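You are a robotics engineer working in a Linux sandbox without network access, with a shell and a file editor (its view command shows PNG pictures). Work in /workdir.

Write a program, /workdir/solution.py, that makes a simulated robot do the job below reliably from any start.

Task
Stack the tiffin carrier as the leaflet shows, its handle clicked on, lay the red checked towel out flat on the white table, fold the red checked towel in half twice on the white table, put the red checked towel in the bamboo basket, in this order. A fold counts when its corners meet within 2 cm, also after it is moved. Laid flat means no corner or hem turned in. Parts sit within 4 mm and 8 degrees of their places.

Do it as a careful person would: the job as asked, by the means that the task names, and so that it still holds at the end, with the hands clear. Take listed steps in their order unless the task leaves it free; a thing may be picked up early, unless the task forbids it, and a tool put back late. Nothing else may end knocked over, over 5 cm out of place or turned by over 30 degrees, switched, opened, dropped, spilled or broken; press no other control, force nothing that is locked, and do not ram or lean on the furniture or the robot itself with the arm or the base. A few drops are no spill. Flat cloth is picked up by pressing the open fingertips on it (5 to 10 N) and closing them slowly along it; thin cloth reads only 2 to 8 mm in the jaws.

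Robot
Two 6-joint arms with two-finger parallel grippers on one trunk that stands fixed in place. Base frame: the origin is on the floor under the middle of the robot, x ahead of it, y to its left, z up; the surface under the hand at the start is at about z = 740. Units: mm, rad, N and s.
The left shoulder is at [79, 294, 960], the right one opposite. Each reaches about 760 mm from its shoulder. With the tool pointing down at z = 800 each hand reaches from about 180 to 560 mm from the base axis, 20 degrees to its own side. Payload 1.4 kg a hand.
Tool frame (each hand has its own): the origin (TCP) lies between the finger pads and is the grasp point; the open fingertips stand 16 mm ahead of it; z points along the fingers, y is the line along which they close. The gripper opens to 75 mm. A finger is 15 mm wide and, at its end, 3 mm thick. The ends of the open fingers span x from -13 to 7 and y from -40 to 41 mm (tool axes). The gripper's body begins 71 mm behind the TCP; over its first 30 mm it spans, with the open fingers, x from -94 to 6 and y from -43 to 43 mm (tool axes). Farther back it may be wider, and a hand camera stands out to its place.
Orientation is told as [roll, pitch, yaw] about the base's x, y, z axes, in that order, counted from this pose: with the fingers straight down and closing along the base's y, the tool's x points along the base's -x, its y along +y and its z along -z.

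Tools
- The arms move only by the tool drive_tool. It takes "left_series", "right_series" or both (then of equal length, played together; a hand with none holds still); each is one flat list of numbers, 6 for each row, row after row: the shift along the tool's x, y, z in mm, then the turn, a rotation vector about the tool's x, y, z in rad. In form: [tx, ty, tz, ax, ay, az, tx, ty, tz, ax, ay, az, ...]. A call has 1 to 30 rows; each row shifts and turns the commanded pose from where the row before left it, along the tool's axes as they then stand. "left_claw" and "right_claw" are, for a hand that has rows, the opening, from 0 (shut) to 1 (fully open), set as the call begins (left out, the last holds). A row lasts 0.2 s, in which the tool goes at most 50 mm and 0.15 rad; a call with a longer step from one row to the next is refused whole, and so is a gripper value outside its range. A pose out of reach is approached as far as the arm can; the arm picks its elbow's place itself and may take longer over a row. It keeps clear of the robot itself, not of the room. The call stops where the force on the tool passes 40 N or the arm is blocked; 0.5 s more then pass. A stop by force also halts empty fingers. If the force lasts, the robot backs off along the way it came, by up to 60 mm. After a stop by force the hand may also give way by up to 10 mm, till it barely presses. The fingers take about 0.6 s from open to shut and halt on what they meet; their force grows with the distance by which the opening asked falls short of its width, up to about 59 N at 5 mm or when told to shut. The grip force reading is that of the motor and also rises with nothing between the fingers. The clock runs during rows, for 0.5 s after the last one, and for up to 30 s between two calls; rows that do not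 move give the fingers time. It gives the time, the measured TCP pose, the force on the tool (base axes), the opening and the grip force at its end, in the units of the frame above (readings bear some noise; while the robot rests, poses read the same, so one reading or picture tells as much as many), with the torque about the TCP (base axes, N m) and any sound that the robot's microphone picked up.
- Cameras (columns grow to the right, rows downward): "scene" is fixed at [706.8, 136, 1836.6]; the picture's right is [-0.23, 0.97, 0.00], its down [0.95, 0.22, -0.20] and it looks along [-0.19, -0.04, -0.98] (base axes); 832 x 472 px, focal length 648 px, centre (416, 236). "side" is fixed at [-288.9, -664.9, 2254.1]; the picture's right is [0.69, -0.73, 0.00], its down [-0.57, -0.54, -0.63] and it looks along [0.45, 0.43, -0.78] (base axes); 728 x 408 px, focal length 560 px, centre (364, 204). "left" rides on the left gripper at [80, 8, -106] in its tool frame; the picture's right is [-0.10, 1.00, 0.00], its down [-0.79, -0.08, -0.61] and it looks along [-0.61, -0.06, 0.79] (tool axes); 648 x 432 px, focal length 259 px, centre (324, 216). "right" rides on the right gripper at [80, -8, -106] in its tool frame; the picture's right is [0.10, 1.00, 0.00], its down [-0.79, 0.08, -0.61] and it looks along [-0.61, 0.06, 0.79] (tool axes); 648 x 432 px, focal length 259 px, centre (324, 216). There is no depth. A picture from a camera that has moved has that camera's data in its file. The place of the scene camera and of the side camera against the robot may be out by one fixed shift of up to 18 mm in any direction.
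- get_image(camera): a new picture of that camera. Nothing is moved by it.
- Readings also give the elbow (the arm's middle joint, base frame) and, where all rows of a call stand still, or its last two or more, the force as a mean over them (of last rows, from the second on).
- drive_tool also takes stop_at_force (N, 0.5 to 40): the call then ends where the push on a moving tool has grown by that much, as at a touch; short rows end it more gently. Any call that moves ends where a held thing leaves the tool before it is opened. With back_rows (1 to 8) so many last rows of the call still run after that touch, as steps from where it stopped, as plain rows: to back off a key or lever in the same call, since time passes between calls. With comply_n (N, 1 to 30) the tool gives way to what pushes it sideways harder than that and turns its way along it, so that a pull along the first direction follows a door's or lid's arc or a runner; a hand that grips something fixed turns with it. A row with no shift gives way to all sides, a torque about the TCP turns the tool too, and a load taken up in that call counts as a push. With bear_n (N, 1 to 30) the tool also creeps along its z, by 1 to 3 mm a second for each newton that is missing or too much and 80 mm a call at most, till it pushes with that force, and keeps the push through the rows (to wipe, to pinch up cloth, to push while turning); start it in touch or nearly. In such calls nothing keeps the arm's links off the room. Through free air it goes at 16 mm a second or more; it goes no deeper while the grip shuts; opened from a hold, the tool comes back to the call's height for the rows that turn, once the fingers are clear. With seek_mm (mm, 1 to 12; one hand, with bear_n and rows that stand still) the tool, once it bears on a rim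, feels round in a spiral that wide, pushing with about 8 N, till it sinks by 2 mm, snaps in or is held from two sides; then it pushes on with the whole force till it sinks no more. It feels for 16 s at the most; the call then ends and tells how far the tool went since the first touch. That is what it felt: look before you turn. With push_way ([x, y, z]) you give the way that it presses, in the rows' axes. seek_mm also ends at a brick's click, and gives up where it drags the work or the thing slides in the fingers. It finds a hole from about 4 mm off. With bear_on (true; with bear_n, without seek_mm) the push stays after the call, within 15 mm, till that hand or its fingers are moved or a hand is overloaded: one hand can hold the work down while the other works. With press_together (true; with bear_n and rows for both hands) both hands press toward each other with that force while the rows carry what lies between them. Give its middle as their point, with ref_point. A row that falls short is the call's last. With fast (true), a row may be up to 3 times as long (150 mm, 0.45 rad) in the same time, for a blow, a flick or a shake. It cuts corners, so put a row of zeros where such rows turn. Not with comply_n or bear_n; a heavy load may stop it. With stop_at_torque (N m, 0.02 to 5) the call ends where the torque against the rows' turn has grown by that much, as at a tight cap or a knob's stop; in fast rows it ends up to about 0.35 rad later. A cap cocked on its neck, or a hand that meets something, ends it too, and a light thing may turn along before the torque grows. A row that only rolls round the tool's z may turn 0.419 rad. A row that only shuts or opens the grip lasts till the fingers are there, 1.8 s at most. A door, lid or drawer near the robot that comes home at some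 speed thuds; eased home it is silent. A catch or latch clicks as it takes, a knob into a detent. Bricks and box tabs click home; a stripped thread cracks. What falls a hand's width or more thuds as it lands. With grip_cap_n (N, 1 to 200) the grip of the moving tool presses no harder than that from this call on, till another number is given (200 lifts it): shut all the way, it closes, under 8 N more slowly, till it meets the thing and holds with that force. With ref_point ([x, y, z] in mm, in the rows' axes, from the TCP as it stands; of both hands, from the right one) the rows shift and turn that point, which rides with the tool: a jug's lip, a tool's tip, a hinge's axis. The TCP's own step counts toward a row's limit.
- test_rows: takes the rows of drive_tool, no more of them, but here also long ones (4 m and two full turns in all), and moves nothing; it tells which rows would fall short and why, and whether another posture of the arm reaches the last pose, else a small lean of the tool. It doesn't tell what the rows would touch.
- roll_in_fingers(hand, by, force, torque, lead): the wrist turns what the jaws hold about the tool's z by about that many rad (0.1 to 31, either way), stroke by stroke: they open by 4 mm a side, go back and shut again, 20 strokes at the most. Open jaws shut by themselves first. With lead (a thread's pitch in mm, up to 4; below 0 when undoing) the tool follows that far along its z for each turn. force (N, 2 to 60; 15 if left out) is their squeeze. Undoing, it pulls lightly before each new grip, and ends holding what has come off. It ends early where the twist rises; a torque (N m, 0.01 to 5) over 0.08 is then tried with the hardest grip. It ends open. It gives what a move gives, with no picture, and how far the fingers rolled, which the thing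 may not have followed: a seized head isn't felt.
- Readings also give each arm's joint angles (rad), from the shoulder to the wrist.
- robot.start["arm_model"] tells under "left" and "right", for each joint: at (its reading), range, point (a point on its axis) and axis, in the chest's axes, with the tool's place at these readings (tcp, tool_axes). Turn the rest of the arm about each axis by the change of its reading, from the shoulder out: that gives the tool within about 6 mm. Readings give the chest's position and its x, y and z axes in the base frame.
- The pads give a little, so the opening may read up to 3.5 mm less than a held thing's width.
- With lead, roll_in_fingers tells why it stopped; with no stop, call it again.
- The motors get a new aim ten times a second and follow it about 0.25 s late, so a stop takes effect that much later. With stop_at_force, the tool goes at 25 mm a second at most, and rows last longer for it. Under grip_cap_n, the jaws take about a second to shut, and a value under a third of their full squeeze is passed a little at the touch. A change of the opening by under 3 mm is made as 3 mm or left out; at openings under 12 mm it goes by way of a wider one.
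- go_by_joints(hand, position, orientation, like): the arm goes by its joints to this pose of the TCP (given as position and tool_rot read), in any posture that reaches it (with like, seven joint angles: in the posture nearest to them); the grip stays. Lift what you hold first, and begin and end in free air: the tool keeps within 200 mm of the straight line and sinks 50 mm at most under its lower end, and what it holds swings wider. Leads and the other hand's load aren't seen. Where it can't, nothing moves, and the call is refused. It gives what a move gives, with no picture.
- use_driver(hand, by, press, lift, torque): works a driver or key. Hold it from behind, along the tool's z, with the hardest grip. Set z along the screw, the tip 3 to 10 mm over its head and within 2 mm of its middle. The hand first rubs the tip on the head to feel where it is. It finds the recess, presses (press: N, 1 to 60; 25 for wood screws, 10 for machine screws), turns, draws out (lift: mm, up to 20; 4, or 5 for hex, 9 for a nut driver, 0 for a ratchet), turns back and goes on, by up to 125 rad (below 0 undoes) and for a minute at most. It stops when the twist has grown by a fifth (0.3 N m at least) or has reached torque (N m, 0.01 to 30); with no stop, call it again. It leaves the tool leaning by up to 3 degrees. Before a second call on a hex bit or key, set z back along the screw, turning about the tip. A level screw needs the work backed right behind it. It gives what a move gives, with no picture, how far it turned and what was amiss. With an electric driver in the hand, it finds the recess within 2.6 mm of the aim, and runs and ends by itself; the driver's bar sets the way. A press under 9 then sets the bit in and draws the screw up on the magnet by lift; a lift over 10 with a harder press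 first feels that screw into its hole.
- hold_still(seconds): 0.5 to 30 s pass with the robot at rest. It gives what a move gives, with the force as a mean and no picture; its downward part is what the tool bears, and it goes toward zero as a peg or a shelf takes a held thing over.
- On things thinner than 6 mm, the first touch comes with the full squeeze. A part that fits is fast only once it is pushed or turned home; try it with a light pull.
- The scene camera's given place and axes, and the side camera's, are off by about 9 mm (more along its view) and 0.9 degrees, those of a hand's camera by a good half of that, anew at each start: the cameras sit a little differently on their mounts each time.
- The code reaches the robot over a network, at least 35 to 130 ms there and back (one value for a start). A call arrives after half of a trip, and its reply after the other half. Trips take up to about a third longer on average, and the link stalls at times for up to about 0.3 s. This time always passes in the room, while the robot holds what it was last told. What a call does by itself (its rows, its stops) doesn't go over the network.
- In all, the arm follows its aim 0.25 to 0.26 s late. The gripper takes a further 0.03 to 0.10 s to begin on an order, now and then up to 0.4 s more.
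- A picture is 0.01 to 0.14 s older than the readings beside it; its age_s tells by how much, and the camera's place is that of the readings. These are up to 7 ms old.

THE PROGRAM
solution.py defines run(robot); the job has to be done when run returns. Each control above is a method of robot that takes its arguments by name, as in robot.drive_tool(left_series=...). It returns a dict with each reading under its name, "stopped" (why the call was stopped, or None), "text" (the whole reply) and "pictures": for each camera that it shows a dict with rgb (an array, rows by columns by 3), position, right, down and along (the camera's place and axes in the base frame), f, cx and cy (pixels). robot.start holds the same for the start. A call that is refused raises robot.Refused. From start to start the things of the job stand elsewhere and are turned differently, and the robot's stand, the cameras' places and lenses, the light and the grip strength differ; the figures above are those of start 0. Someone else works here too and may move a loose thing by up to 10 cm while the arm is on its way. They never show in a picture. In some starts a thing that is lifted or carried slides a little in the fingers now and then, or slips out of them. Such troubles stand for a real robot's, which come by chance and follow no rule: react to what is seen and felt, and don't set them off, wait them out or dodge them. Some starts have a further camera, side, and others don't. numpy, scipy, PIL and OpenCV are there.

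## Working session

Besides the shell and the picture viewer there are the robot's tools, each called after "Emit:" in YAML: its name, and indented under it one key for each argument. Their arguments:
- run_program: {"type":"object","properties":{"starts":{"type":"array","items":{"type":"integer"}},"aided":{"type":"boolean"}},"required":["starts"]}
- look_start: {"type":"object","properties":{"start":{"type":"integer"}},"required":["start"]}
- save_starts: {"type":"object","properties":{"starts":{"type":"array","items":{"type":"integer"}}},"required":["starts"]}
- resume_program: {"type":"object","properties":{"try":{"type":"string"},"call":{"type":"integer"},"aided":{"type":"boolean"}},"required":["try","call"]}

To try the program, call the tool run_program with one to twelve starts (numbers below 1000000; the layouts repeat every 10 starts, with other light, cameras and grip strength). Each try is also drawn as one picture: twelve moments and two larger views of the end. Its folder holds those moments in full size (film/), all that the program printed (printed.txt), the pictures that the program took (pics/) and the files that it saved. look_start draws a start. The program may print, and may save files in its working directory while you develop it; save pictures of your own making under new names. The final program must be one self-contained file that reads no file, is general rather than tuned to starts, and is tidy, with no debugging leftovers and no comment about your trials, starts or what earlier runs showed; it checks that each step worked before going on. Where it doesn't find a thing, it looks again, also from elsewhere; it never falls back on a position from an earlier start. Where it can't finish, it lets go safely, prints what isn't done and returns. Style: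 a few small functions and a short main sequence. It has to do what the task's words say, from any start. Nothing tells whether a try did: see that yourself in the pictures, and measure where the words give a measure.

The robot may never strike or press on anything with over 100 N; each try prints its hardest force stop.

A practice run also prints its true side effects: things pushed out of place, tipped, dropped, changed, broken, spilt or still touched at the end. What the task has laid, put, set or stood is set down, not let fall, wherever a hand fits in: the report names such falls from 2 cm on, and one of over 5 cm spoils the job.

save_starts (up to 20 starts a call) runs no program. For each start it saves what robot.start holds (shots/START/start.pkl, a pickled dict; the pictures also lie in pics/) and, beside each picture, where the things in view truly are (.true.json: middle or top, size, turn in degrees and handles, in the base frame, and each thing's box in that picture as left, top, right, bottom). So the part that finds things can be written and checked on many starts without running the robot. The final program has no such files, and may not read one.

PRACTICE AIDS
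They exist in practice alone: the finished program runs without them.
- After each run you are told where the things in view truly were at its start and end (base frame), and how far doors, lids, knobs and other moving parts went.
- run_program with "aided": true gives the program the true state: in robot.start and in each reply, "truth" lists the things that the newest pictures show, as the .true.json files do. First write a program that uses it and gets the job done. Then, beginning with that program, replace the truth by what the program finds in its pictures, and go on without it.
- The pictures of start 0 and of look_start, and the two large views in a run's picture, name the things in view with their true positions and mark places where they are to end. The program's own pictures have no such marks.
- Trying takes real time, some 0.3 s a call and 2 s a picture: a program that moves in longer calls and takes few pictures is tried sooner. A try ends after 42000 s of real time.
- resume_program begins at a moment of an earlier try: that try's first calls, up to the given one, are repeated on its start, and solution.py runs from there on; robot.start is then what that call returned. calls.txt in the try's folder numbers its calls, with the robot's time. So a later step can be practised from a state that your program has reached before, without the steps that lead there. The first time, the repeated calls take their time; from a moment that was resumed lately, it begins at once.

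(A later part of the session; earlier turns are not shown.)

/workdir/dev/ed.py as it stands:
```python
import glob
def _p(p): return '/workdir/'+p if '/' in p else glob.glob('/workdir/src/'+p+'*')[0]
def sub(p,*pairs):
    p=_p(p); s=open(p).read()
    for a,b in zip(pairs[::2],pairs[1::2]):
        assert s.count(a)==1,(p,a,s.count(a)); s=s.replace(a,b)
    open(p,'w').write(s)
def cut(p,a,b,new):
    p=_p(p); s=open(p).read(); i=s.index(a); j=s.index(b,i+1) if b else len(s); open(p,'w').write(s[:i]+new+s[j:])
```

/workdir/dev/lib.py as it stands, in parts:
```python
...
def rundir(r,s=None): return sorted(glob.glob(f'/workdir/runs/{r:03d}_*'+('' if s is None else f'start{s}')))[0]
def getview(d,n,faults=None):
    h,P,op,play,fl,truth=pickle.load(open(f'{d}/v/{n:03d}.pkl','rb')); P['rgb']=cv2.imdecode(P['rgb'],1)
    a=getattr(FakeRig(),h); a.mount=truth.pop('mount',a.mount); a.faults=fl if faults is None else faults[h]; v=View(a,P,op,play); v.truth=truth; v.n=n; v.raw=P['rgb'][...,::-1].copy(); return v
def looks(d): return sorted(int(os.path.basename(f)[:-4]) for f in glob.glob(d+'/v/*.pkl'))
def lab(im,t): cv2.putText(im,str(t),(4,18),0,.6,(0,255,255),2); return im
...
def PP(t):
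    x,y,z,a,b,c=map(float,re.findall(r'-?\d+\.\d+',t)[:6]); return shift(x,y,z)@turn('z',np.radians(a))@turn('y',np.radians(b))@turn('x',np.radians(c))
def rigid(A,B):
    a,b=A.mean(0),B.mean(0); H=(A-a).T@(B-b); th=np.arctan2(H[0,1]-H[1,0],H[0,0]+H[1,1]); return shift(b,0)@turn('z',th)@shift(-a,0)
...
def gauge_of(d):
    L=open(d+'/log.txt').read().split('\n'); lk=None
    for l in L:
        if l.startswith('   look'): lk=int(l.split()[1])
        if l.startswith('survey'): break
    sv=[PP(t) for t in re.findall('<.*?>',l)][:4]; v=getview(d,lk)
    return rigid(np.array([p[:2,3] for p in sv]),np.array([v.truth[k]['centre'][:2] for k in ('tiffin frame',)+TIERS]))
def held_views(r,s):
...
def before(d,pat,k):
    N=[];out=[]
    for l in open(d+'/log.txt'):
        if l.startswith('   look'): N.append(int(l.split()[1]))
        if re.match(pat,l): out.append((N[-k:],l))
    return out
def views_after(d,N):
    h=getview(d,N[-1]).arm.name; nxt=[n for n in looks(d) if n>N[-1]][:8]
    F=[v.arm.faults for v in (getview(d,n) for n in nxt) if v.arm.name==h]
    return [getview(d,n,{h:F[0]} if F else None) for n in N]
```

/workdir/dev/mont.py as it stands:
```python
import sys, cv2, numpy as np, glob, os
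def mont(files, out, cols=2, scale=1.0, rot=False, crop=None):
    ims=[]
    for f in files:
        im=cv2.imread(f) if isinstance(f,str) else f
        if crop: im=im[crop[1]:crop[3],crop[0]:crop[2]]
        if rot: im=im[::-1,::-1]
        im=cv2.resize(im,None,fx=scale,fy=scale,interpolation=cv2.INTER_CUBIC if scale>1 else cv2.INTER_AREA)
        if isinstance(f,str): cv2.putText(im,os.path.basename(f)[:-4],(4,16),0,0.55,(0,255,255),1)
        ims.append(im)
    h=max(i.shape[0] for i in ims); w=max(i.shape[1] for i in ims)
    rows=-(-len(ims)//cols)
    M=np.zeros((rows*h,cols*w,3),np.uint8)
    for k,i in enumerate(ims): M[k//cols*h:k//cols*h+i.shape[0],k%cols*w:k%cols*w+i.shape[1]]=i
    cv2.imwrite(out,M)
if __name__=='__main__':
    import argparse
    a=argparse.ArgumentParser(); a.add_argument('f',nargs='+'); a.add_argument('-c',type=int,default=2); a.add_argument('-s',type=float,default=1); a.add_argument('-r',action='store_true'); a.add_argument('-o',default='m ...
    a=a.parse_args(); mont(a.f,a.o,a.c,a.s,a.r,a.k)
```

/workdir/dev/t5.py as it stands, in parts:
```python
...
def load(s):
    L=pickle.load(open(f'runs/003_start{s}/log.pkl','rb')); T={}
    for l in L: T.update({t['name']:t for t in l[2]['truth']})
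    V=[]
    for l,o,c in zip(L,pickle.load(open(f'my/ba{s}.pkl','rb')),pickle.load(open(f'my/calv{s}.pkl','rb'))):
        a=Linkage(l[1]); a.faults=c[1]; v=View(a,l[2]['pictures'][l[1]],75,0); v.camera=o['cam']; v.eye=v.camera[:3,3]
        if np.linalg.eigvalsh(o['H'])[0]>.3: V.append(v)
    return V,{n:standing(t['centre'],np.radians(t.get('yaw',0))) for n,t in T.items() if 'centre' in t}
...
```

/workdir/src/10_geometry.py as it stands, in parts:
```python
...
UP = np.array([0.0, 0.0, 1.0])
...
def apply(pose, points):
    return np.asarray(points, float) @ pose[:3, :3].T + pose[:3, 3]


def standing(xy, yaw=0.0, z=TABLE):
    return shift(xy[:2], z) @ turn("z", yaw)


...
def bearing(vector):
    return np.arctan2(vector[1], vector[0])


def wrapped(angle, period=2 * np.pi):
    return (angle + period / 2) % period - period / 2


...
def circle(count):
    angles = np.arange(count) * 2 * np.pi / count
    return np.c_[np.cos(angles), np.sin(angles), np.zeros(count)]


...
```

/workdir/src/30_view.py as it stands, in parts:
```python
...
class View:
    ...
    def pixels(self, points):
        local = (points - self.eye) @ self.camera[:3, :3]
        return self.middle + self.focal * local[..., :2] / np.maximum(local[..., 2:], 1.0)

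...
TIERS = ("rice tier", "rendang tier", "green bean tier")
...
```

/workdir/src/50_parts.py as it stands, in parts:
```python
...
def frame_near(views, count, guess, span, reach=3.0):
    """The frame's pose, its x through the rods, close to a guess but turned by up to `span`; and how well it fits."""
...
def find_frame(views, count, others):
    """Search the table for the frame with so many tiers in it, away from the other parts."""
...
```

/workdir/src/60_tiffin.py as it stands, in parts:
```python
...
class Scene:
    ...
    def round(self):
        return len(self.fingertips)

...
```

```bash
cd /workdir; cat src/30_view.py; sed -n '/^def frame_score/,$p' src/50_parts.py
```

```text
# ---------------------------------------------------------------- pictures

class View:
    """A picture from a hand's camera, placed by the arm's present calibration."""

    def __init__(self, arm, picture, opening, play):
        self.arm, self.opening, self.tiers = arm, opening, {}
        self.focal, self.middle = picture["f"], np.array([picture["cx"], picture["cy"]]) - 0.5
        read = shift(picture["position"])
        read[:3, :3] = np.c_[picture["right"], picture["down"], picture["along"]]
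        self.angles = arm.joints(read @ inv(arm.mount)) + play
        self.torques = arm.weight_torques(self.angles + arm.faults[:6])
        self.place(arm.faults)
        self.rgb = np.asarray(picture["rgb"], np.float32)
        self.clear = self.beside_gripper()
        self.rgb = self.rgb / self.table_colour()
        self.shade = np.log(self.rgb[..., :2].mean(2) + 0.06)
        soft = cv2.GaussianBlur(self.shade, (0, 0), 0.7)
        self.slope = np.dstack([cv2.Sobel(soft, -1, 1, 0), cv2.Sobel(soft, -1, 0, 1)]) / 8 * self.clear[..., None]

    def place(self, faults):
        self.tool = self.arm.true_pose(self.angles, self.torques, faults)
        self.camera = self.tool @ self.arm.mount @ step_pose(faults[10:16])
        self.eye = self.camera[:3, 3]

    def pixels(self, points):
        local = (points - self.eye) @ self.camera[:3, :3]
        return self.middle + self.focal * local[..., :2] / np.maximum(local[..., 2:], 1.0)

    def rays(self, pixels):
        slopes = (np.asarray(pixels, float) - self.middle) / self.focal
        return slopes @ self.camera[:3, :2].T + self.camera[:3, 2]

    def on_level(self, pixels, z):
        rays = self.rays(pixels)
        return self.eye + rays * (z - self.eye[2]) / np.minimum(rays[..., 2:], -1e-3)

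    def sample(self, layer, points):
        """A layer of the picture at points in space; 0 where they are out of view."""
        where = np.clip(self.pixels(points), -9, 9999).astype(np.float32)
        count = where.size // 2
        values = cv2.remap(layer, np.resize(where, (count // 256 + 1, 256, 2)), None, cv2.INTER_LINEAR)
        return values.reshape(-1, *layer.shape[2:])[:count].reshape(where.shape[:-1] + layer.shape[2:])

    def sees(self, points):
        return self.sample(self.clear, points) > 0.99

    def beside_gripper(self):
        """1 where the gripper does not cover the picture."""
        finger = np.array([[7, 0, 16], [7, 2, 16], [-13, 0, 2], [-13, 3, 2], [8, 16, -38],
                           [10, 0, -62], [10, 23, -62], [-60, 0, -72], [-60, 23, -72]])
        finger = finger + [0, self.opening / 2, 0]
        rack = list(itertools.product((8, -90), (-23, 23), (-59, -150)))
        rail = list(itertools.product((0, -90), (-48, 48), (-66, -150)))
        covered = np.zeros(self.rgb.shape[:2], np.uint8)
        for part in (finger, finger * [1, -1, 1], rack, rail):
            cv2.fillConvexPoly(covered, cv2.convexHull(self.pixels(apply(self.tool, part)).astype(np.int32)), 1)
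        return 1 - cv2.dilate(covered, disk(9)).astype(np.float32)

    def blank(self, points):
        """Disregard the part of the picture that a held thing with these outer points covers."""
        cv2.fillConvexPoly(self.clear, cv2.convexHull(self.pixels(points).astype(np.int32)), 0)
        self.slope *= self.clear[..., None]

    def table_colour(self):
        points = grid(np.arange(340, 720, 6), np.arange(-600, 700, 6), TABLE)
        colours = self.sample(self.rgb, points)[self.sees(points)]
        if len(colours) < 200:
            colours = self.rgb[self.clear > 0][::20]
        colours = colours[colours.sum(1) >= np.percentile(colours.sum(1), 30)] + 1
        tints = np.log(colours[:, [0, 2]] / colours[:, [1]])
        tint = np.median(tints, 0)
        for width in (0.1, 0.05, 0.03):
            weights = np.exp(-((tints - tint) ** 2).sum(1) / (2 * width ** 2)) + 1e-9
            tint = weights @ tints / weights.sum()
        return (weights @ colours / weights.sum()).astype(np.float32)

    def blobs(self, weights):
        """The outlines, where the gripper does not hide them, of the patches whose weighted colour exceeds 1."""
        mask = (cv2.GaussianBlur(self.rgb @ np.float32(weights), (0, 0), 0.7) > 1) & (self.clear > 0)
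        free = cv2.erode(self.clear, disk(5), borderValue=0) > 0
        contours = cv2.findContours(mask.astype(np.uint8), cv2.RETR_EXTERNAL, cv2.CHAIN_APPROX_NONE)[0]
        outlines = [c[:, 0][free[c[:, 0, 1], c[:, 0, 0]]] for c in contours if len(c) > 30]
        return [outline.astype(float) for outline in outlines if len(outline) > 30]

    def edge_strength(self, points, tangents):
        """From 0 to 1, how clearly an edge runs along each tangent."""
        along = unit(self.pixels(points + tangents) - self.pixels(points))
        slope = self.sample(self.slope, points)
        across = abs(slope[..., 0] * along[..., 1] - slope[..., 1] * along[..., 0])
        excess = np.maximum(across - 1.5 * abs((slope * along).sum(-1)), 0)
        return excess / (excess + 0.04)


def fingertip_pixels(views):
    """Where the open fingertips stand in the picture: the peaks of what is dark in every view."""
    view = views[0]
    shade = np.percentile([v.rgb.mean(2) for v in views], 70, axis=0)
    found = []
    for side in (-1, 1):
        tip = np.array([5.2, side * (view.opening / 2 + 2), 16])
        column, row = view.pixels(apply(view.tool, tip)).astype(int) - 30
        patch = shade[row:row + 90, column:column + 61]
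        dark = patch < (np.percentile(patch, 8) + np.median(patch[:30])) / 2
        _, labels, stats, _ = cv2.connectedComponentsWithStats(dark.astype(np.uint8))
        rows, columns = np.nonzero(labels == 1 + stats[1:, cv2.CC_STAT_AREA].argmax())
        if rows.min() > 0:
            found.append((tip, np.array([column + columns[rows < rows.min() + 3].mean(), row + rows.min() - 0.5])))
    return found


# ---------------------------------------------------------------- tier rims, and calibration by them

RIM_RADIUS, RIM_BEAD, RIM_HEIGHT = 53.0, 1.15, 49.5
TIERS = ("rice tier", "rendang tier", "green bean tier")


def rim_edge(view, rim, radii, count):
    """For each spoke and radius, how much a dark blue bead seems to end there."""
    spokes = circle(count)[:, None]
    inner, outer = (rim[..., None, None, :3, 3] + ((radii + d)[:, None] * spokes) @ rim[..., None, :3, :3].swapaxes(-1, -2)
                    for d in (-2.0, 2.0))
    colour = view.sample(view.rgb, inner)
    blue = (colour[..., 2] - colour[..., :2].max(-1)) / (colour.mean(-1) + 0.1)
    rise = view.sample(view.shade, outer) - view.sample(view.shade, inner)
    return np.clip(rise / 0.5, 0, 1) * np.clip(0.4 + 6 * blue, 0, 1) * view.sees(inner) * view.sees(outer)


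def trace_rim(view, rim, slack=6.0):
    """Pixels on the outer edge of a rim that lies near the given pose."""
    radii, spokes = np.arange(40, 70, 0.25), circle(90)
    edge = cv2.GaussianBlur(rim_edge(view, rim, radii, 90).astype(np.float32), (9, 1), 0)
    x, y = spokes[:, :2].T
    waves = np.c_[np.ones(90), x, y, x * x - y * y, 2 * x * y]
    fit = np.full(90, RIM_RADIUS + RIM_BEAD)
    for width in (slack, 3.0, 2.0):
        best = (edge * np.exp(-0.5 * ((radii - fit[:, None]) / width) ** 2)).argmax(1)
        good = edge[np.arange(90), best] > 0.25
        if good.sum() < 20:
            return np.zeros((0, 2))
        fit = waves @ least_squares(lambda w: np.r_[(waves @ w - radii[best])[good], w[3:] / 2],
                                    [fit.mean(), 0, 0, 0, 0], loss="cauchy").x
    light = np.exp(view.sample(view.shade, apply(rim, spokes[:, None] * radii[:, None])))
    slope = np.maximum(np.gradient(light, axis=1), 0) ** 2 * (abs(radii - fit[:, None]) < 2.5) + 1e-12
    exact = slope @ radii / slope.sum(1)
    good &= abs(radii[best] - fit) < 1.5
    return view.pixels(apply(rim, spokes * exact[:, None]))[good]


def rim_misfit(view, pixels, centre, normal=UP):
    """By how many pixels the sight lines miss grazing the bead of a rim."""
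    rays = unit(view.rays(pixels))
    distance = (centre - view.eye) @ normal / (rays @ normal)
    spokes = unit(view.eye + distance[:, None] * rays - centre)
    outward = unit(np.cross(rays, np.cross(normal, spokes)))
    return (((view.eye - centre - RIM_RADIUS * spokes) * outward).sum(1) - RIM_BEAD) * view.focal / distance


def rim_centre(view, pixels, z):
    """The centre of the level rim through these pixels."""
    points = view.on_level(pixels, z)
    centre = np.r_[np.linalg.lstsq(np.c_[2 * points[:, :2], np.ones(len(points))], (points[:, :2] ** 2).sum(1), rcond=None)[0][:2], z]
    misfit = rim_misfit(view, pixels, centre)
    change = np.array([rim_misfit(view, pixels, centre + d) - misfit for d in np.eye(3)[:2]]).T
    return centre - np.r_[np.linalg.lstsq(change, misfit, rcond=None)[0], 0]


def filling(view, centre):
    """Which tier has its rim here, by the colour of the food; None if it is no tier."""
    points = centre + (circle(24)[:, None] * np.arange(6, 34, 3)[:, None]).reshape(-1, 3) - 10 * UP
    colours = view.sample(view.rgb, points)[view.sees(points)]
    if len(colours) < 60:
        return None
    red, green, blue = np.median(colours, 0)
    if red > 1.25 * green and red < 0.85:
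        return "rendang tier"
    if green > 1.6 * blue and green > 1.05 * red:
        return "green bean tier"
    if green > 0.55 and max(red, green, blue) < 1.12 * min(red, green, blue):
        return "rice tier"
    return None


def find_tiers(view):
    """The tiers that stand on the table in this view, each with the pixels of its rim."""
    points = grid(np.arange(200, 760, 2.0), np.arange(-320, 560, 2.0), TABLE + RIM_HEIGHT)
    colour, shade = view.sample(view.rgb, points), view.sample(view.shade, points)
    seen = cv2.erode(view.sees(points).astype(np.uint8), disk(5))
    blue = (colour[..., 2] - colour[..., :2].max(-1)) / (colour.mean(-1) + 0.1)
    bead = np.clip((cv2.dilate(shade, disk(5)) - shade) / 0.5, 0, 1) * np.clip(8 * blue, 0, 1) * seen
    bead = cv2.dilate(bead.astype(np.float32), disk(3))
    reach = 2 * np.hypot(*np.mgrid[-30:31, -30:31])
    rings = [(abs(reach - radius) < 1).astype(np.float32) for radius in range(47, 58, 2)]
    votes = np.max([cv2.filter2D(bead, -1, ring / ring.sum()) for ring in rings], 0)
    found = {}
    for _ in range(5):
        _, best, _, (column, row) = cv2.minMaxLoc(votes)
        cv2.circle(votes, (column, row), 35, 0, -1)
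        name = filling(view, points[row, column])
        if best > 0.25 and name and name not in found:
            pixels = trace_rim(view, shift(points[row, column]))
            if len(pixels) >= 40:
                found[name] = pixels
    return found


def calibrate(arms, sightings, fingertips):
    """Fit the arms' faults so that each rim has its true size and one place in all pictures.

    A sighting is a view with, for each rim in it, a name, its height and its pixels.
    """
    def misfits(values):
        faults = dict(zip(arms, FAULTS + FAULT_SPREAD * values.reshape(len(arms), -1)))
        result, centres = [values], {}
        for view, rims in sightings:
            view.place(faults.get(view.arm, view.arm.faults))
            for name, height, pixels in rims:
                centre = rim_centre(view, pixels, height)
                result.append(softened(rim_misfit(view, pixels, centre)[:, None], 0.6) * 0.7)
                centres.setdefault(name, []).append(centre[:2])
        for places in centres.values():
            gaps = np.array([a - b for a, b in itertools.combinations(places, 2)]).reshape(-1, 2)
            result.append(softened(gaps, tolerance) * 2 / np.sqrt(len(places)))
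        for view, tips in fingertips:
            view.place(faults.get(view.arm, view.arm.faults))
            result += [softened(np.array([view.pixels(apply(view.tool, tip)) - pixel]), 3.0) for tip, pixel in tips]
        return np.concatenate(result)

    values = np.concatenate([(arm.faults - FAULTS) / FAULT_SPREAD for arm in arms])
    for tolerance in (2.0,) if values.any() else (20.0, 2.0):
        values = least_squares(misfits, values, ftol=1e-3, max_nfev=12).x
    for arm, scaled in zip(arms, values.reshape(len(arms), -1)):
        arm.faults = FAULTS + FAULT_SPREAD * scaled
    misfits(values)


def softened(vectors, scale):
    """Residuals shortened so that outliers count for little."""
    size = norm(vectors, axis=1, keepdims=True) / scale + 1e-6
    return (vectors * np.sqrt(np.log1p(size ** 2)) / size).ravel()


def frame_score(views, poses, count):
    """How well the rods, and the base or the top tier's lugs, fit the views."""
    rods = both_ends(strokes(((ROD_OFFSET, 0, 10 + count * TIER_PITCH), (ROD_OFFSET, 0, ROD_HEIGHT)), spacing=6 - count))
    lugs = LUGS + [[(stack_top(count) - RIM_HEIGHT) * UP], [0 * UP]]
    base = lugs if count else np.hstack([hoop(54, 4), hoop(50.5, 5), TABS])
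    scores = np.mean([(tube_score(view, poses, rods, ROD_RADIUS), outline_score(view, poses, base)) for view in views], 0)
    return np.sqrt(scores[0] * scores[1])


def frame_near(views, count, guess, span, reach=3.0):
    """The frame's pose, its x through the rods, close to a guess but turned by up to `span`; and how well it fits."""
    def score(poses):
        return frame_score(views, poses, count) * np.exp(-((poses - guess)[..., :2, 3] ** 2).sum(-1) / (20 + 2.5 * reach ** 2))

    offsets = np.arange(-reach, reach + 1, 1.5)
    poses = guess @ np.array([standing((x, y), yaw, 0) for x in offsets for y in offsets for yaw in np.arange(-span, span, 0.02)])
    return best_pose(score, poses[score(poses).argmax()], (2, 2, 0, 0, 0, 0.03))


def find_frame(views, count, others):
    """Search the table for the frame with so many tiers in it, away from the other parts."""
    places = grid(np.arange(220, 620, 2.5), np.arange(0, 560, 2.5), TABLE)
    ring = hoop(54, stack_top(count), 24) if count else hoop(52.5, 4, 24)
    votes = sum(view.edge_strength(places[:, :, None] + ring[0], ring[1]).mean(-1) for view in views)
    for part in others:
        if part.pose is not None and part.pose[2, 3] < TABLE + 3:
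            votes *= norm(places - part.pose[:3, 3], axis=-1) > 90
    found = []
    for _ in range(12):
        _, vote, _, (column, row) = cv2.minMaxLoc(votes)
        cv2.circle(votes, (column, row), 6, 0, -1)
        pose, score = frame_near(views, count, standing(places[row, column]), np.pi / 2, 0)
        found.append((pose, score * vote ** count))
    return frame_near(views, count, max(found, key=lambda item: item[1])[0], 0.12)


def find_table_edge(views):
    """A pose on the table's near edge, its x pointing onto the table."""
    edge = strokes(((0, -450, 0), (0, 450, 0)), spacing=10)
    poses = np.array([standing((x, 0), yaw) for x in np.arange(150, 420, 2.0) for yaw in np.arange(-0.08, 0.081, 0.008)])
    return poses[sum(outline_score(view, poses, edge) for view in views).argmax()]


# ---------------------------------------------------------------- the carrier's loose parts

Grip = collections.namedtuple("Grip", "pose width cost")       # the tool's pose in the part's axes


class Part:
    """A loose part of the carrier. Its pose is None while it is not known.

    `seat` is its height over the frame's foot when it is mounted, `guides` are the points that go onto the rods,
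    `yaws` are the turns under which it looks the same, and `body` are points on its outside.
    """

    yaws = (0, np.pi)

    def __init__(self, name, seat):
        self.name, self.seat, self.pose = name, seat, None

    def fit(self, views, guess, pivot, spreads, first=None):
        """The pose that its outline shows, about `spreads` from the guess in the pivot's axes; None if it is not there."""
        def moved(step):
            return pivot @ step_pose(step * spreads) @ inv(pivot) @ guess

        def misfits(step):
            errors = [softened(self.misfit(view, pixels, moved(step))[:, None], slack / 4) for view, pixels in traces]
            return np.concatenate([step] + [7 * error / np.sqrt(len(error)) for error in errors])

        step, pose = np.zeros(6), guess if first is None else first
        for slack in (6.0, 3.0):
            traces = [(view, self.trace(view, pose, slack)) for view in views]
            traces = [(view, pixels) for view, pixels in traces if len(pixels) >= 30]
            if not traces:
                return None
            step = least_squares(misfits, step, ftol=1e-4, max_nfev=30).x
            pose = moved(step)
        errors = np.concatenate([self.misfit(view, pixels, pose) for view, pixels in traces])
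        return pose if np.percentile(abs(errors), 60) < max(2.5, 500 / norm(views[0].eye - pose[:3, 3])) else None

    def confirm(self, views, pose, height_doubt=0.0):
        """Its exact pose, if it stands near the given one."""
        return self.fit(views, pose, shift(pose[:3, 3]), np.array([10, 10, height_doubt, 0, 0, 0.2]))

    def stances(self):
        return [self.pose @ turn("z", yaw) for yaw in self.yaws]

    def rests(self, place, yaw):
        """The poses in which it can rest on the table at a place."""
        return [standing(place, yaw)]


class Tier(Part):
    """A bowl with two forked lugs along its x. It is held by its wall."""

    weight = 3.5
    slide = np.array([8, 0.7, 8, 0.02, 0.3, 0.06])      # how it may shift and turn between the fingers
    guides = np.array([[ROD_OFFSET, 0, LUG_HEIGHT - 2], [-ROD_OFFSET, 0, LUG_HEIGHT - 2]])
    body = np.vstack([circle(16) * 52, circle(6) * 25, circle(16) * 56 + 52 * UP, guides * [1.12, 1, 1]])

    def trace(self, view, pose, slack):
        return trace_rim(view, pose @ shift(0, 0, RIM_HEIGHT), slack)

    def misfit(self, view, pixels, pose):
        return rim_misfit(view, pixels, apply(pose, RIM_HEIGHT * UP), pose[:3, 2])

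    @staticmethod
    def turned_to_lugs(views, pose, span, trust=0.0):
        if pose is None:
            return None
        yaws = np.arange(-span, span, 0.004)
        poses = np.array([pose @ turn("z", yaw) for yaw in yaws])
        scores = gaussian_filter1d(sum(outline_score(view, poses, LUGS) for view in views), 2)
        return poses[(scores * (1 + trust * np.exp(-(yaws / 0.06) ** 2))).argmax()]

    def find(self, views):
        rims = [(view, view.tiers or find_tiers(view)) for view in views]
        seen = [(view, rim_centre(view, tiers[self.name], TABLE + RIM_HEIGHT)) for view, tiers in rims if self.name in tiers]
        if not seen:
            return None
        views, centres = zip(*largest_group(seen, 4))
        return self.turned_to_lugs(views, standing(np.median(centres, 0)), np.pi / 2)

    def in_hand(self, view, guess):
        rim, radii = inv(view.tool) @ guess @ shift(0, 0, RIM_HEIGHT), np.array([RIM_RADIUS + RIM_BEAD])
        starts = [view.tool @ turn("y", pitch) for pitch in (0, -0.3, 0.3)]
        tool, _ = max((best_pose(lambda tools: rim_edge(view, tools @ rim, radii, 36).mean((-1, -2)), start, (6, 0, 8, 0, 0.16, 0.08), 3)
                       for start in starts), key=lambda found: found[1])
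        pose = self.fit([view], guess, view.tool, self.slide, tool @ inv(view.tool) @ guess)
        return self.turned_to_lugs([view], pose, 0.35, trust=0.5)

    def grips(self):
        return [Grip(turn("z", side * slant) @ shift(11 * lean - 9, 51.8 * side, RIM_HEIGHT - 13) @ turn("y", -lean) @ DOWN @ shift(-TIP),
                     3, 0.2 * abs(lean - 0.15) + 0.1 * slant)
                for side in (1, -1) for slant in (0.17, 0.26, 0.45, 0.7, 0.95, 1.15) for lean in (0, 0.08, 0.15, 0.22, 0.3, 0.45, 0.6)]


def largest_group(found, spread):
    """Of (item, place) pairs, those that most others agree with."""
    places = np.array([place for _, place in found])
    near = norm(places[:, None] - places, axis=-1) < spread
    return list(itertools.compress(found, near[near.sum(1).argmax()]))


class ColouredPart(Part):
    """A part that is found by a convex patch of colour, which the points `patch` span."""

    def misfit(self, view, pixels, pose):
        hull = view.pixels(apply(pose, self.patch))
        hull = hull[cv2.convexHull(hull.astype(np.float32), returnPoints=False).ravel()]
        normals = unit(np.roll(hull, -1, 0) - hull) @ [[0, -1], [1, 0]]
        return (pixels @ normals.T - (hull * normals).sum(1)).max(1) + 0.45

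    def trace(self, view, pose, slack):
        pixels = np.vstack(view.blobs(self.colour) + [np.zeros((0, 2))])
        return pixels[abs(self.misfit(view, pixels, pose)) < slack ** 2 * 90 / norm(view.eye - pose[:3, 3])]

    def in_hand(self, view, guess):
        return guess if len(self.trace(view, guess, 6.0)) >= 30 else None

    def candidates(self, view):
        """Poses on the table at which a patch of this colour has the right shape."""
        for pixels in view.blobs(self.colour):
            places = view.on_level(pixels, TABLE + 12)[:, :2]
            centre, size, angle = cv2.minAreaRect(places.astype(np.float32))
            if 65 < max(size) < 125 and 230 < centre[0] < 760 and abs(centre[1] - 100) < 400:
                for guess in self.rests(centre, np.radians(angle + 90 * (size[0] > size[1])))[:2]:
                    pose = self.confirm([view], guess)
                    if pose is not None and np.percentile(abs(self.misfit(view, pixels, pose)), 80) < 2.5:
                        yield pose
                        break

    def find(self, views):
        seen = [((view, pose), pose[:2, 3]) for view in views for pose in self.candidates(view)]
        if not seen:
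            return None
        views, poses = zip(*[item for item, _ in largest_group(seen, 20)])
        return self.confirm(views, poses[-1])


class Lid(ColouredPart):
    """A green disc that is held by its knob."""

    weight = 0.8
    yaws = np.arange(24) * np.pi / 12
    colour = (-7, 14, -7)
    patch = circle(60) * 53.1 + 7.8 * UP
    body = np.vstack([circle(16) * 54, circle(6) * 25, 27 * UP])

    def in_hand(self, view, guess):
        pose = self.fit([view], guess, view.tool, np.array([1.5, 0.5, 1.5, 0.02, 0.1, 0.01]))
        return super().in_hand(view, guess) if pose is None else pose

    def grips(self):
        return [Grip(shift(0, 0, 22) @ turn("y", -lean) @ DOWN @ shift(-1, 0, 3 * lean - 10), 16, 0.25 * abs(lean - 0.2))
                for lean in np.arange(0.1, 0.91, 0.1)]


class Handle(ColouredPart):
    """A wooden bar along x, with a socket at each end that opens along -z."""

    weight = 0.6
    colour = (20, 0, -24)
    patch = np.array(list(itertools.product((-1, 1), repeat=3)))[:, None] * [[40.4, 8.2, 4.8], [40.4, 6.2, 6.8]]
    patch = patch.reshape(-1, 3)
    guides = np.array([[ROD_OFFSET, 0, -SOCKET_REACH], [-ROD_OFFSET, 0, -SOCKET_REACH]])
    body = np.vstack([patch[::2], guides, guides * [1.12, 1, 0], [[0, 0, 7]]])
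    sockets = both_ends(strokes(((ROD_OFFSET, 0, -6), (ROD_OFFSET, 0, -SOCKET_REACH))))
    on_side = turn("x", -np.pi / 2) @ turn("z", np.pi / 2)     # axes of a lying handle: x along the sockets, z up

    @property
    def upright(self):
        return self.pose[2, 2] > 0.7

    def rests(self, place, yaw):
        lying = [standing(place, yaw + half, TABLE + 9) @ inv(self.on_side) for half in self.yaws]
        return [lying[0], standing(place, yaw + np.pi / 2, TABLE + SOCKET_REACH), lying[1]]

    def stances(self):
        return super().stances() if self.upright else [self.pose]

    def find(self, views):
        """It may lie on either side or stand on its sockets."""
        bar = super().find(views)
        if bar is None:
            return None
        views = sorted((view for view in views if view.sees(apply(bar, self.patch)).mean() > 0.4),
                       key=lambda view: norm(view.eye - bar[:3, 3]))[:6]
        guesses = self.rests(bar[:2, 3], bearing(bar[:2, 0]) + np.pi / 2)
        poses = [pose for pose in (self.confirm(views, guess) for guess in guesses) if pose is not None]
        note('handle stances', *[self.score(views, pose) for pose in poses])
        return max(poses, key=lambda pose: self.score(views, pose), default=None)

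    def score(self, views, pose):
        """How well both the sockets and the wood fit the views."""
        _, sockets = best_pose(lambda poses: sum(tube_score(view, poses, self.sockets, 7.2) for view in views), pose, (1.5, 0, 0, 0, 0, 0), 1)
        errors = np.concatenate([self.misfit(view, self.trace(view, pose, 6.0), pose) for view in views])
        return sockets / (0.5 + abs(errors).mean())

    def grips(self):
        """From above, across the wood."""
        axes, width = (np.eye(4), 18) if self.upright else (self.on_side @ shift(0, 0, 5) @ turn("z", np.pi / 2), 14)
        return [Grip(axes @ turn("z", yaw) @ turn("y", -lean) @ DOWN @ shift(2, 0, -6), width, 0.4 * lean)
                for yaw in self.yaws[:2 - self.upright] for lean in (0, 0.1, 0.2, 0.35, 0.5, 0.65)]

    def socket_grips(self):
        """On a socket of the lying handle, at a slant that allows it to be tipped upright."""
        return [Grip(self.on_side @ shift(17.5, end, -4.5) @ turn("y", -0.83) @ DOWN @ shift(-TIP), 15, 0) for end in (ROD_OFFSET, -ROD_OFFSET)]
```

```bash
cd /workdir/dev; cat > t54.py <<'E'
from lib import *
for d in sorted(glob.glob('/workdir/runs/0[134][1279]_*')):
    if 'survey' not in open(d+'/log.txt').read(): continue
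    L=open(d+'/log.txt').read().split('\n')
    for l in L:
        if l.startswith('   look'): lk=int(l.split()[1])
        if l.startswith('survey'): break
    sv=[PP(t) for t in re.findall('<.*?>',l)][:4]; T=pickle.load(open(f'{d}/v/{lk:03d}.pkl','rb'))[5]
    G=rigid(np.array([p[:2,3] for p in sv[1:]]),np.array([T[k]['centre'][:2] for k in TIERS])); F=G@sv[0]
    dep=[l.split()[1] for l in L if l.startswith('depths')]; bad=sum(min(eval(x))<=5 for x in dep)
    fr=[l for l in L if l.startswith('frame')][:1]
    print(d[-11:].replace('_start',':'),np.round(F[:2,3]-T['tiffin frame']['centre'][:2],1),'%.1f'%np.degrees(wrapped(bearing(F[:2,0])-np.radians(T['tiffin frame']['yaw']),np.pi)),'miss',bad,fr[0][6:] if fr else '',end=' | ')
E
python3 t54.py; python3 - <<'E'
from lib import *
d=rundir(41,58); N=looks(d)[:12]; V=views_after(d,N[5:]); F=standing((410.8,347.7),np.radians(86.3)); ims=[]
for v in V+[getview(d,before(d,'frame',1)[0][0][0])]:
    c=v.pixels(apply(F,[0,0,60])); M=np.float32([[2,0,200-2*c[0]+.5],[0,2,200-2*c[1]+.5]]); im=cv2.warpAffine(v.raw,M,(400,400),flags=cv2.INTER_CUBIC)
    for p in v.pixels(apply(F,[(x,0,z) for x in (-64,64) for z in np.linspace(0,182,6)]+list(circle(12)*54+4*UP))): cv2.circle(im,tuple(np.round(2*(p-c)+200).astype(int).clip(-999,999)),1,(0,0,255),-1)
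    ims.append(lab(im,v.n))
mont(ims,'/workdir/my/a.png',4,1)
E
```

```text
011:13 [ 0.5 -0. ] -0.1 miss 4 0.87 (<428.3 297.5 740.0 | y-83.3 p0.0 r0.0> 0.80) | 011:16 [ 176.9 -328.9] -1.3 miss 0  | 011:20 [ 0.3 -0.2] -0.3 miss 0 0.57 (<554.4 240.4 740.0 | y-77.0 p0.0 r0.0> 0.63) | 011:21 [ 0.6 -0.6] -0.7 miss 2 0.65 (<422.8 296.1 740.0 | y-90.3 p0.0 r0.0> 0.66) | 011:22 [ 0.7 -0.2] 0.2 miss 0 0.59 (<447.4 79.5 740.0 | y-88.9 p0.0 r0.0> 0.74) | 011:24 [-0.4 -0. ] -0.1 miss 1 0.62 (<357.6 296.2 740.0 | y-83.3 p0.0 r0.0> 0.56) | 011:25 [ 1.1 -0.3] 0.2 miss 0 0.85 (<424.2 394.4 740.0 | y90.9 p0.0 r0.0> 0.85) | 011:27 [-0.  -0.8] 0.1 miss 0 0.99 (<395.9 253.4 740.0 | y-2.3 p0.0 r0.0> 0.99) | 011:28 [-0.7 -0.2] -0.0 miss 0 0.93 (<415.8 347.8 740.0 | y-89.5 p0.0 r0.0> 0.96) | 011:29 [ 0.1 -0.3] -0.3 miss 0 0.57 (<587.1 246.0 740.0 | y-72.9 p0.0 r0.0> 0.60) | 037:30 [ 0.7 -0.4] -0.8 miss 0 0.29 0.29 | 037:31 [-0.9 -0.9] -0.2 miss 0 0.24 0.27 | 037:32 [ 1.3 -0.2] -0.2 miss 0 0.37 0.32 | 037:33 [ 0.9 -0.3] -0.9 miss 0 0.46 0.48 | 037:34 [ 0.6 -0.2] -0.4 miss 0 0.26 0.27 | 037:35 [0.8 0. ] -0.3 miss 0 0.30 0.32 | 037:36 [-0.3  0.4] -0.1 miss 0 0.50 0.52 | 037:37 [-0.2 -0.5] 0.2 miss 0 0.31 0.30 | 037:38 [-0.2 -0.6] -0.3 miss 2 0.39 0.33 | 037:39 [0.8 0. ] -0.5 miss 0 0.24 0.24 | 039:40 [1.1 0. ] -1.2 miss 0 0.34 0.34 | 039:41 [ 0.9 -0.9] -1.3 miss 0 0.28 0.29 | 039:42 [ 0.6 -0.2] -0.3 miss 0 0.27 0.26 | 039:43 [-0.4 -0.2] -0.1 miss 0 0.41 0.41 | 039:44 [-0.1 -0.1] -0.2 miss 0 0.42 0.32 | 039:45 [ 0.7 -0.3] 0.1 miss 2 0.28 0.25 | 039:46 [0.6 0.2] -0.5 miss 1 0.41 0.41 | 039:47 [ 0.1 -1.2] 0.4 miss 0 0.30 0.29 | 039:48 [0.5 0.5] 0.1 miss 0 0.41 0.42 | 039:49 [-0.3 -0.1] 0.0 miss 4 0.26 0.26 | 039:54 [0.4 0.3] 0.0 miss 0 0.24 0.20 | 039:57 [ 0.4 -0.2] 0.1 miss 0 0.37 0.39 | 041:50 [-0.6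 -0.6] 0.2 miss 0 0.32 0.29 | 041:51 [-0.5 -0.6] -0.3 miss 0 0.24 0.25 | 041:52 [ 0.8 -0.2] -0.1 miss 1 0.32 0.31 | 041:53 [-0.9 -0.6] 0.0 miss 2 0.48 0.48 | 041:55 [ 0.8 -0.8] -0.2 miss 0 0.27 0.24 | 041:56 [-0.6  0.5] -0.1 miss 0 0.40 0.40 | 041:58 [-2.6  0.5] -3.4 miss 4 0.44 0.47 | 041:59 [ 2.2 -0.6] 1.7 miss 0 0.26 0.26 | 041:60 [ 1.2 -0.1] -0.8 miss 3 0.25 0.26 | 041:72 [ 0.9 -0.4] -0.3 miss 0 0.30 0.29 | 041:74 [ 0.6 -0.5] -0.6 miss 3 0.48 0.49 | 041:77 [ 0.2 -0.6] 0.2 miss 1 0.36 0.36 | 
```

View /workdir/my/a.png

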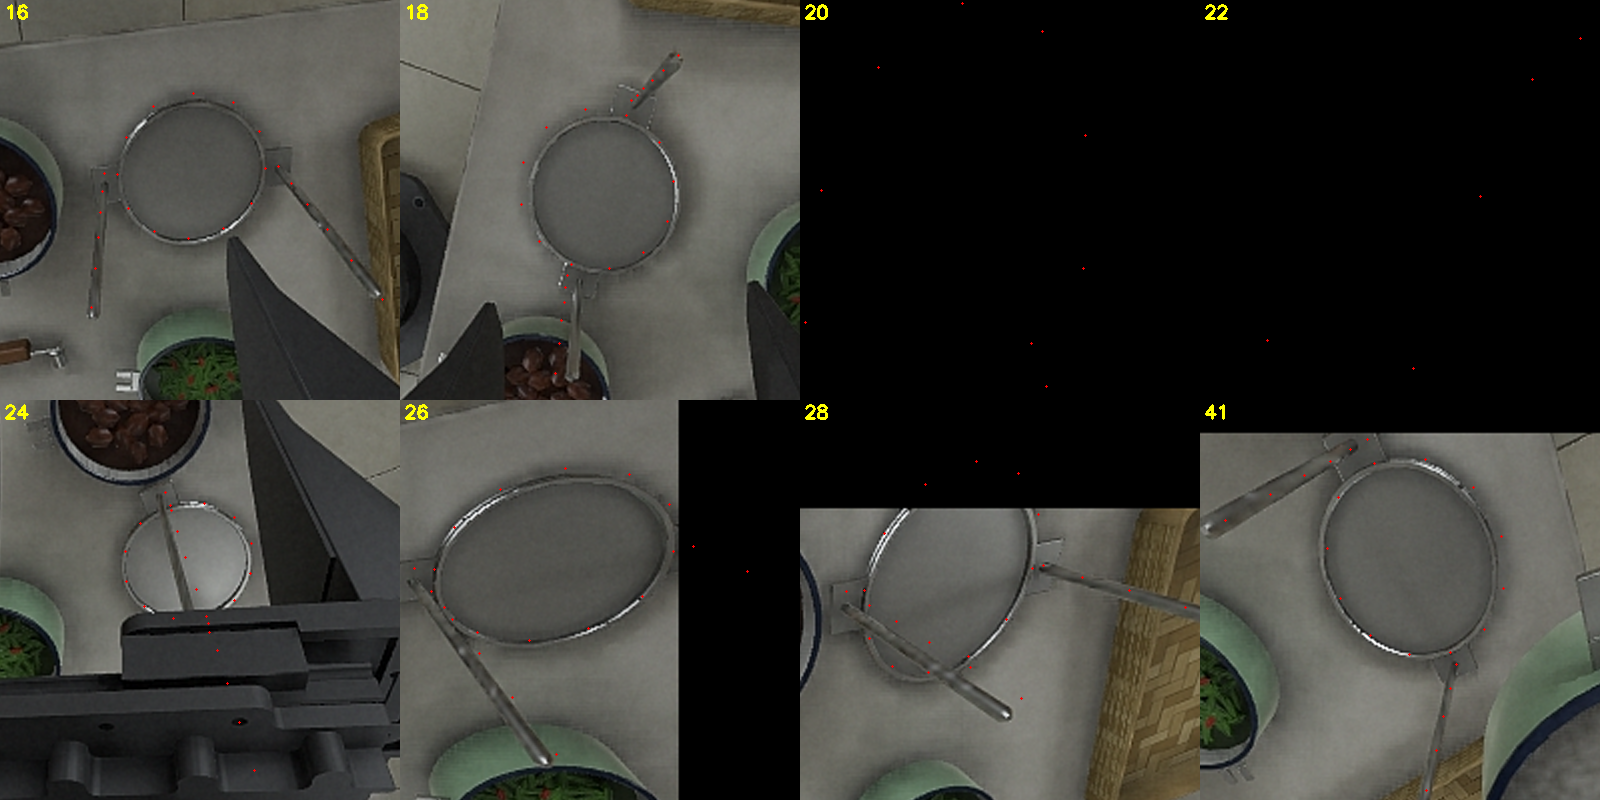

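```bash
cd /workdir/dev; for d in ../runs/037_start38 ../runs/039_start4[569] ../runs/041_start{52,53,60,74,77}; do echo -n "${d: -2}: "; awk '/^take/{p=$2} /^held/{h=$7} /^depths/{printf "%s %s %s; ", substr(p,1,4), $2, h}' $d/log.txt; echo; done
python3 - <<'E'
from ed import *
sub('50_parts','''    return frame_near(views, count, max(found, key=lambda item: item[1])[0], 0.12)''','''    pose, _ = frame_near(views, count, max(found, key=lambda item: item[1])[0], 0.12, 7.5)
    return frame_near(views, count, pose, 0.04)''')
E
cat > t55.py <<'E'
from lib import *
for d in sorted(glob.glob('/workdir/runs/0[34][179]_*'))[int(sys.argv[1])::2]:
    if 'survey' not in open(d+'/log.txt').read(): continue
    N,l=before(d,'survey',7)[0]; V=views_after(d,N); T=V[-1].truth
    sv=[PP(t) for t in re.findall('<.*?>',l)][:4]; G=gauge_of(d)
    class P: pass
    O=[P() for _ in range(3)]
    for o,p in zip(O,sv[1:]): o.pose=p
    t=time.time(); F,s=find_frame(V,0,O); F=G@F
    print(d[-2:],np.round(F[:2,3]-T['tiffin frame']['centre'][:2],1),'%.1f'%np.degrees(wrapped(bearing(F[:2,0])-np.radians(T['tiffin frame']['yaw']),np.pi)),'%.2f'%s,end=' | ')
print(time.time()-t)
E
python3 t55.py 0 > /tmp/a & python3 t55.py 1; wait; cat /tmp/a
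```

```text
38: rice [23.4,-1.1] p-19.7; rice [13.8,14.1] p-19.6; rice [14.4,14.0] p-8.9; rice [15.0,14.6] p-8.8; rend [17.3,16.4] p-13.5; gree [6.5,3.2] p-12.7; gree [14.5,14.1] p-12.9; hand [13.4,12.8] p-0.2; hand [12.2,12.4] p0.2; 
45: rice [15.9,16.0] p-7.3; rend [16.2,15.9] p-19.5; gree [-0.4,-1.0] p-26.9; gree [-0.5,4.8] p-26.1; gree [16.1,16.1] p-25.8; hand [11.7,11.4] p0.0; 
46: rice [18.2,18.8] p-8.3; rend [15.5,-0.9] p-19.5; rend [17.4,17.6] p-19.3; gree [15.1,15.0] p-8.1; hand [11.5,11.8] p0.0; 
49: rice [14.7,15.0] p-7.9; rend [14.9,14.4] p-9.1; gree [1.0,1.4] p-26.0; gree [0.9,1.2] p-26.2; gree [0.7,1.2] p-26.4; gree [1.9,1.6] p-26.9; gree [21.2,22.1] p-26.6; hand [10.8,9.9] p-0.2; 
52: rice [15.1,16.2] p-7.1; rend [13.2,13.1] p-12.7; gree [4.4,2.4] p-27.8; gree [14.5,14.3] p-28.2; hand [12.6,12.5] p0.0; 
53: rice [16.3,16.1] p-9.1; rend [17.6,17.2] p-9.1; gree [0.2,4.4] p-5.5; gree [0.4,2.8] p-4.4; gree [13.2,14.7] p-4.3; hand [13.5,12.7] p0.1; 
60: rice [5.5,4.0] p-8.2; rice [6.8,4.0] p-8.5; rice [5.8,3.8] p-8.8; rice [12.2,13.6] p-8.6; rend [14.6,14.2] p-8.2; gree [12.2,12.9] p-17.0; hand [14.9,14.9] p0.0; 
74: rice [14.1,13.7] p-8.9; rend [1.8,0.7] p-13.6; rend [2.7,1.2] p-13.9; rend [3.3,0.9] p-14.4; rend [16.7,16.4] p-14.4; gree [13.5,14.6] p-16.5; hand [12.5,12.5] p0.5; 
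77: rice [13.8,14.6] p-8.4; rend [1.8,8.4] p-11.8; rend [14.3,15.0] p-11.1; gree [13.1,14.5] p-9.4; hand [12.5,13.2] p-11.2; 
30 [-0.6 -0.4] 0.1 0.20 | 32 [ 0.7 -0.3] -0.1 0.29 | 34 [ 0.1 -0.1] -0.2 0.21 | 36 [ 0.3 -0.3] -0.4 0.18 | 38 [ 0.7 -0.4] -0.3 0.24 | 40 [0.1 0.2] -1.3 0.14 | 42 [ 0.2 -0.3] -0.2 0.25 | 44 [-0.5 -0.3] -0.0 0.19 | 46 [ 219.9 -296. ] 3.7 0.15 | 48 [ 0.6 -0. ] 0.1 0.22 | 54 [-0.1  0.2] 0.2 0.16 | 50 [-0.1 -0.2] 0.2 0.27 | 52 [ 0.3 -0.1] -0.2 0.30 | 55 [ 0.6 -1.1] -0.2 0.24 | 58 [ 2.5 -0.5] -0.2 0.25 | 60 [-1.3 -1.1] -0.2 0.22 | 74 [ 0.4 -0.4] -0.5 0.19 | 3.1913766860961914
31 [-0.5 -0.4] -0.3 0.25 | 33 [-0.  -0.2] -0.6 0.23 | 35 [ 0.9 -0.6] -0.6 0.25 | 37 [-0.4 -0.2] 0.1 0.24 | 39 [-0.2  0.2] -0.1 0.23 | 41 [-1.  -0.4] -0.1 0.28 | 43 [-1.  0.] -0.2 0.27 | 45 [ 0.4 -0.8] 0.2 0.25 | 47 [-0.1 -0.6] 0.3 0.25 | 49 [-0.6 -0.1] 0.2 0.26 | 57 [0.1 0.1] -0.0 0.26 | 51 [-1.1 -0.6] -0.3 0.25 | 53 [-0.3 -0. ] -0.3 0.27 | 56 [ 0.6 -0. ] -0.1 0.17 | 59 [-1.2 -0.3] -0.3 0.26 | 72 [ 0.1 -0.6] -0.1 0.28 | 77 [-0.1 -0.2] 0.1 0.25 | 3.482193946838379
```

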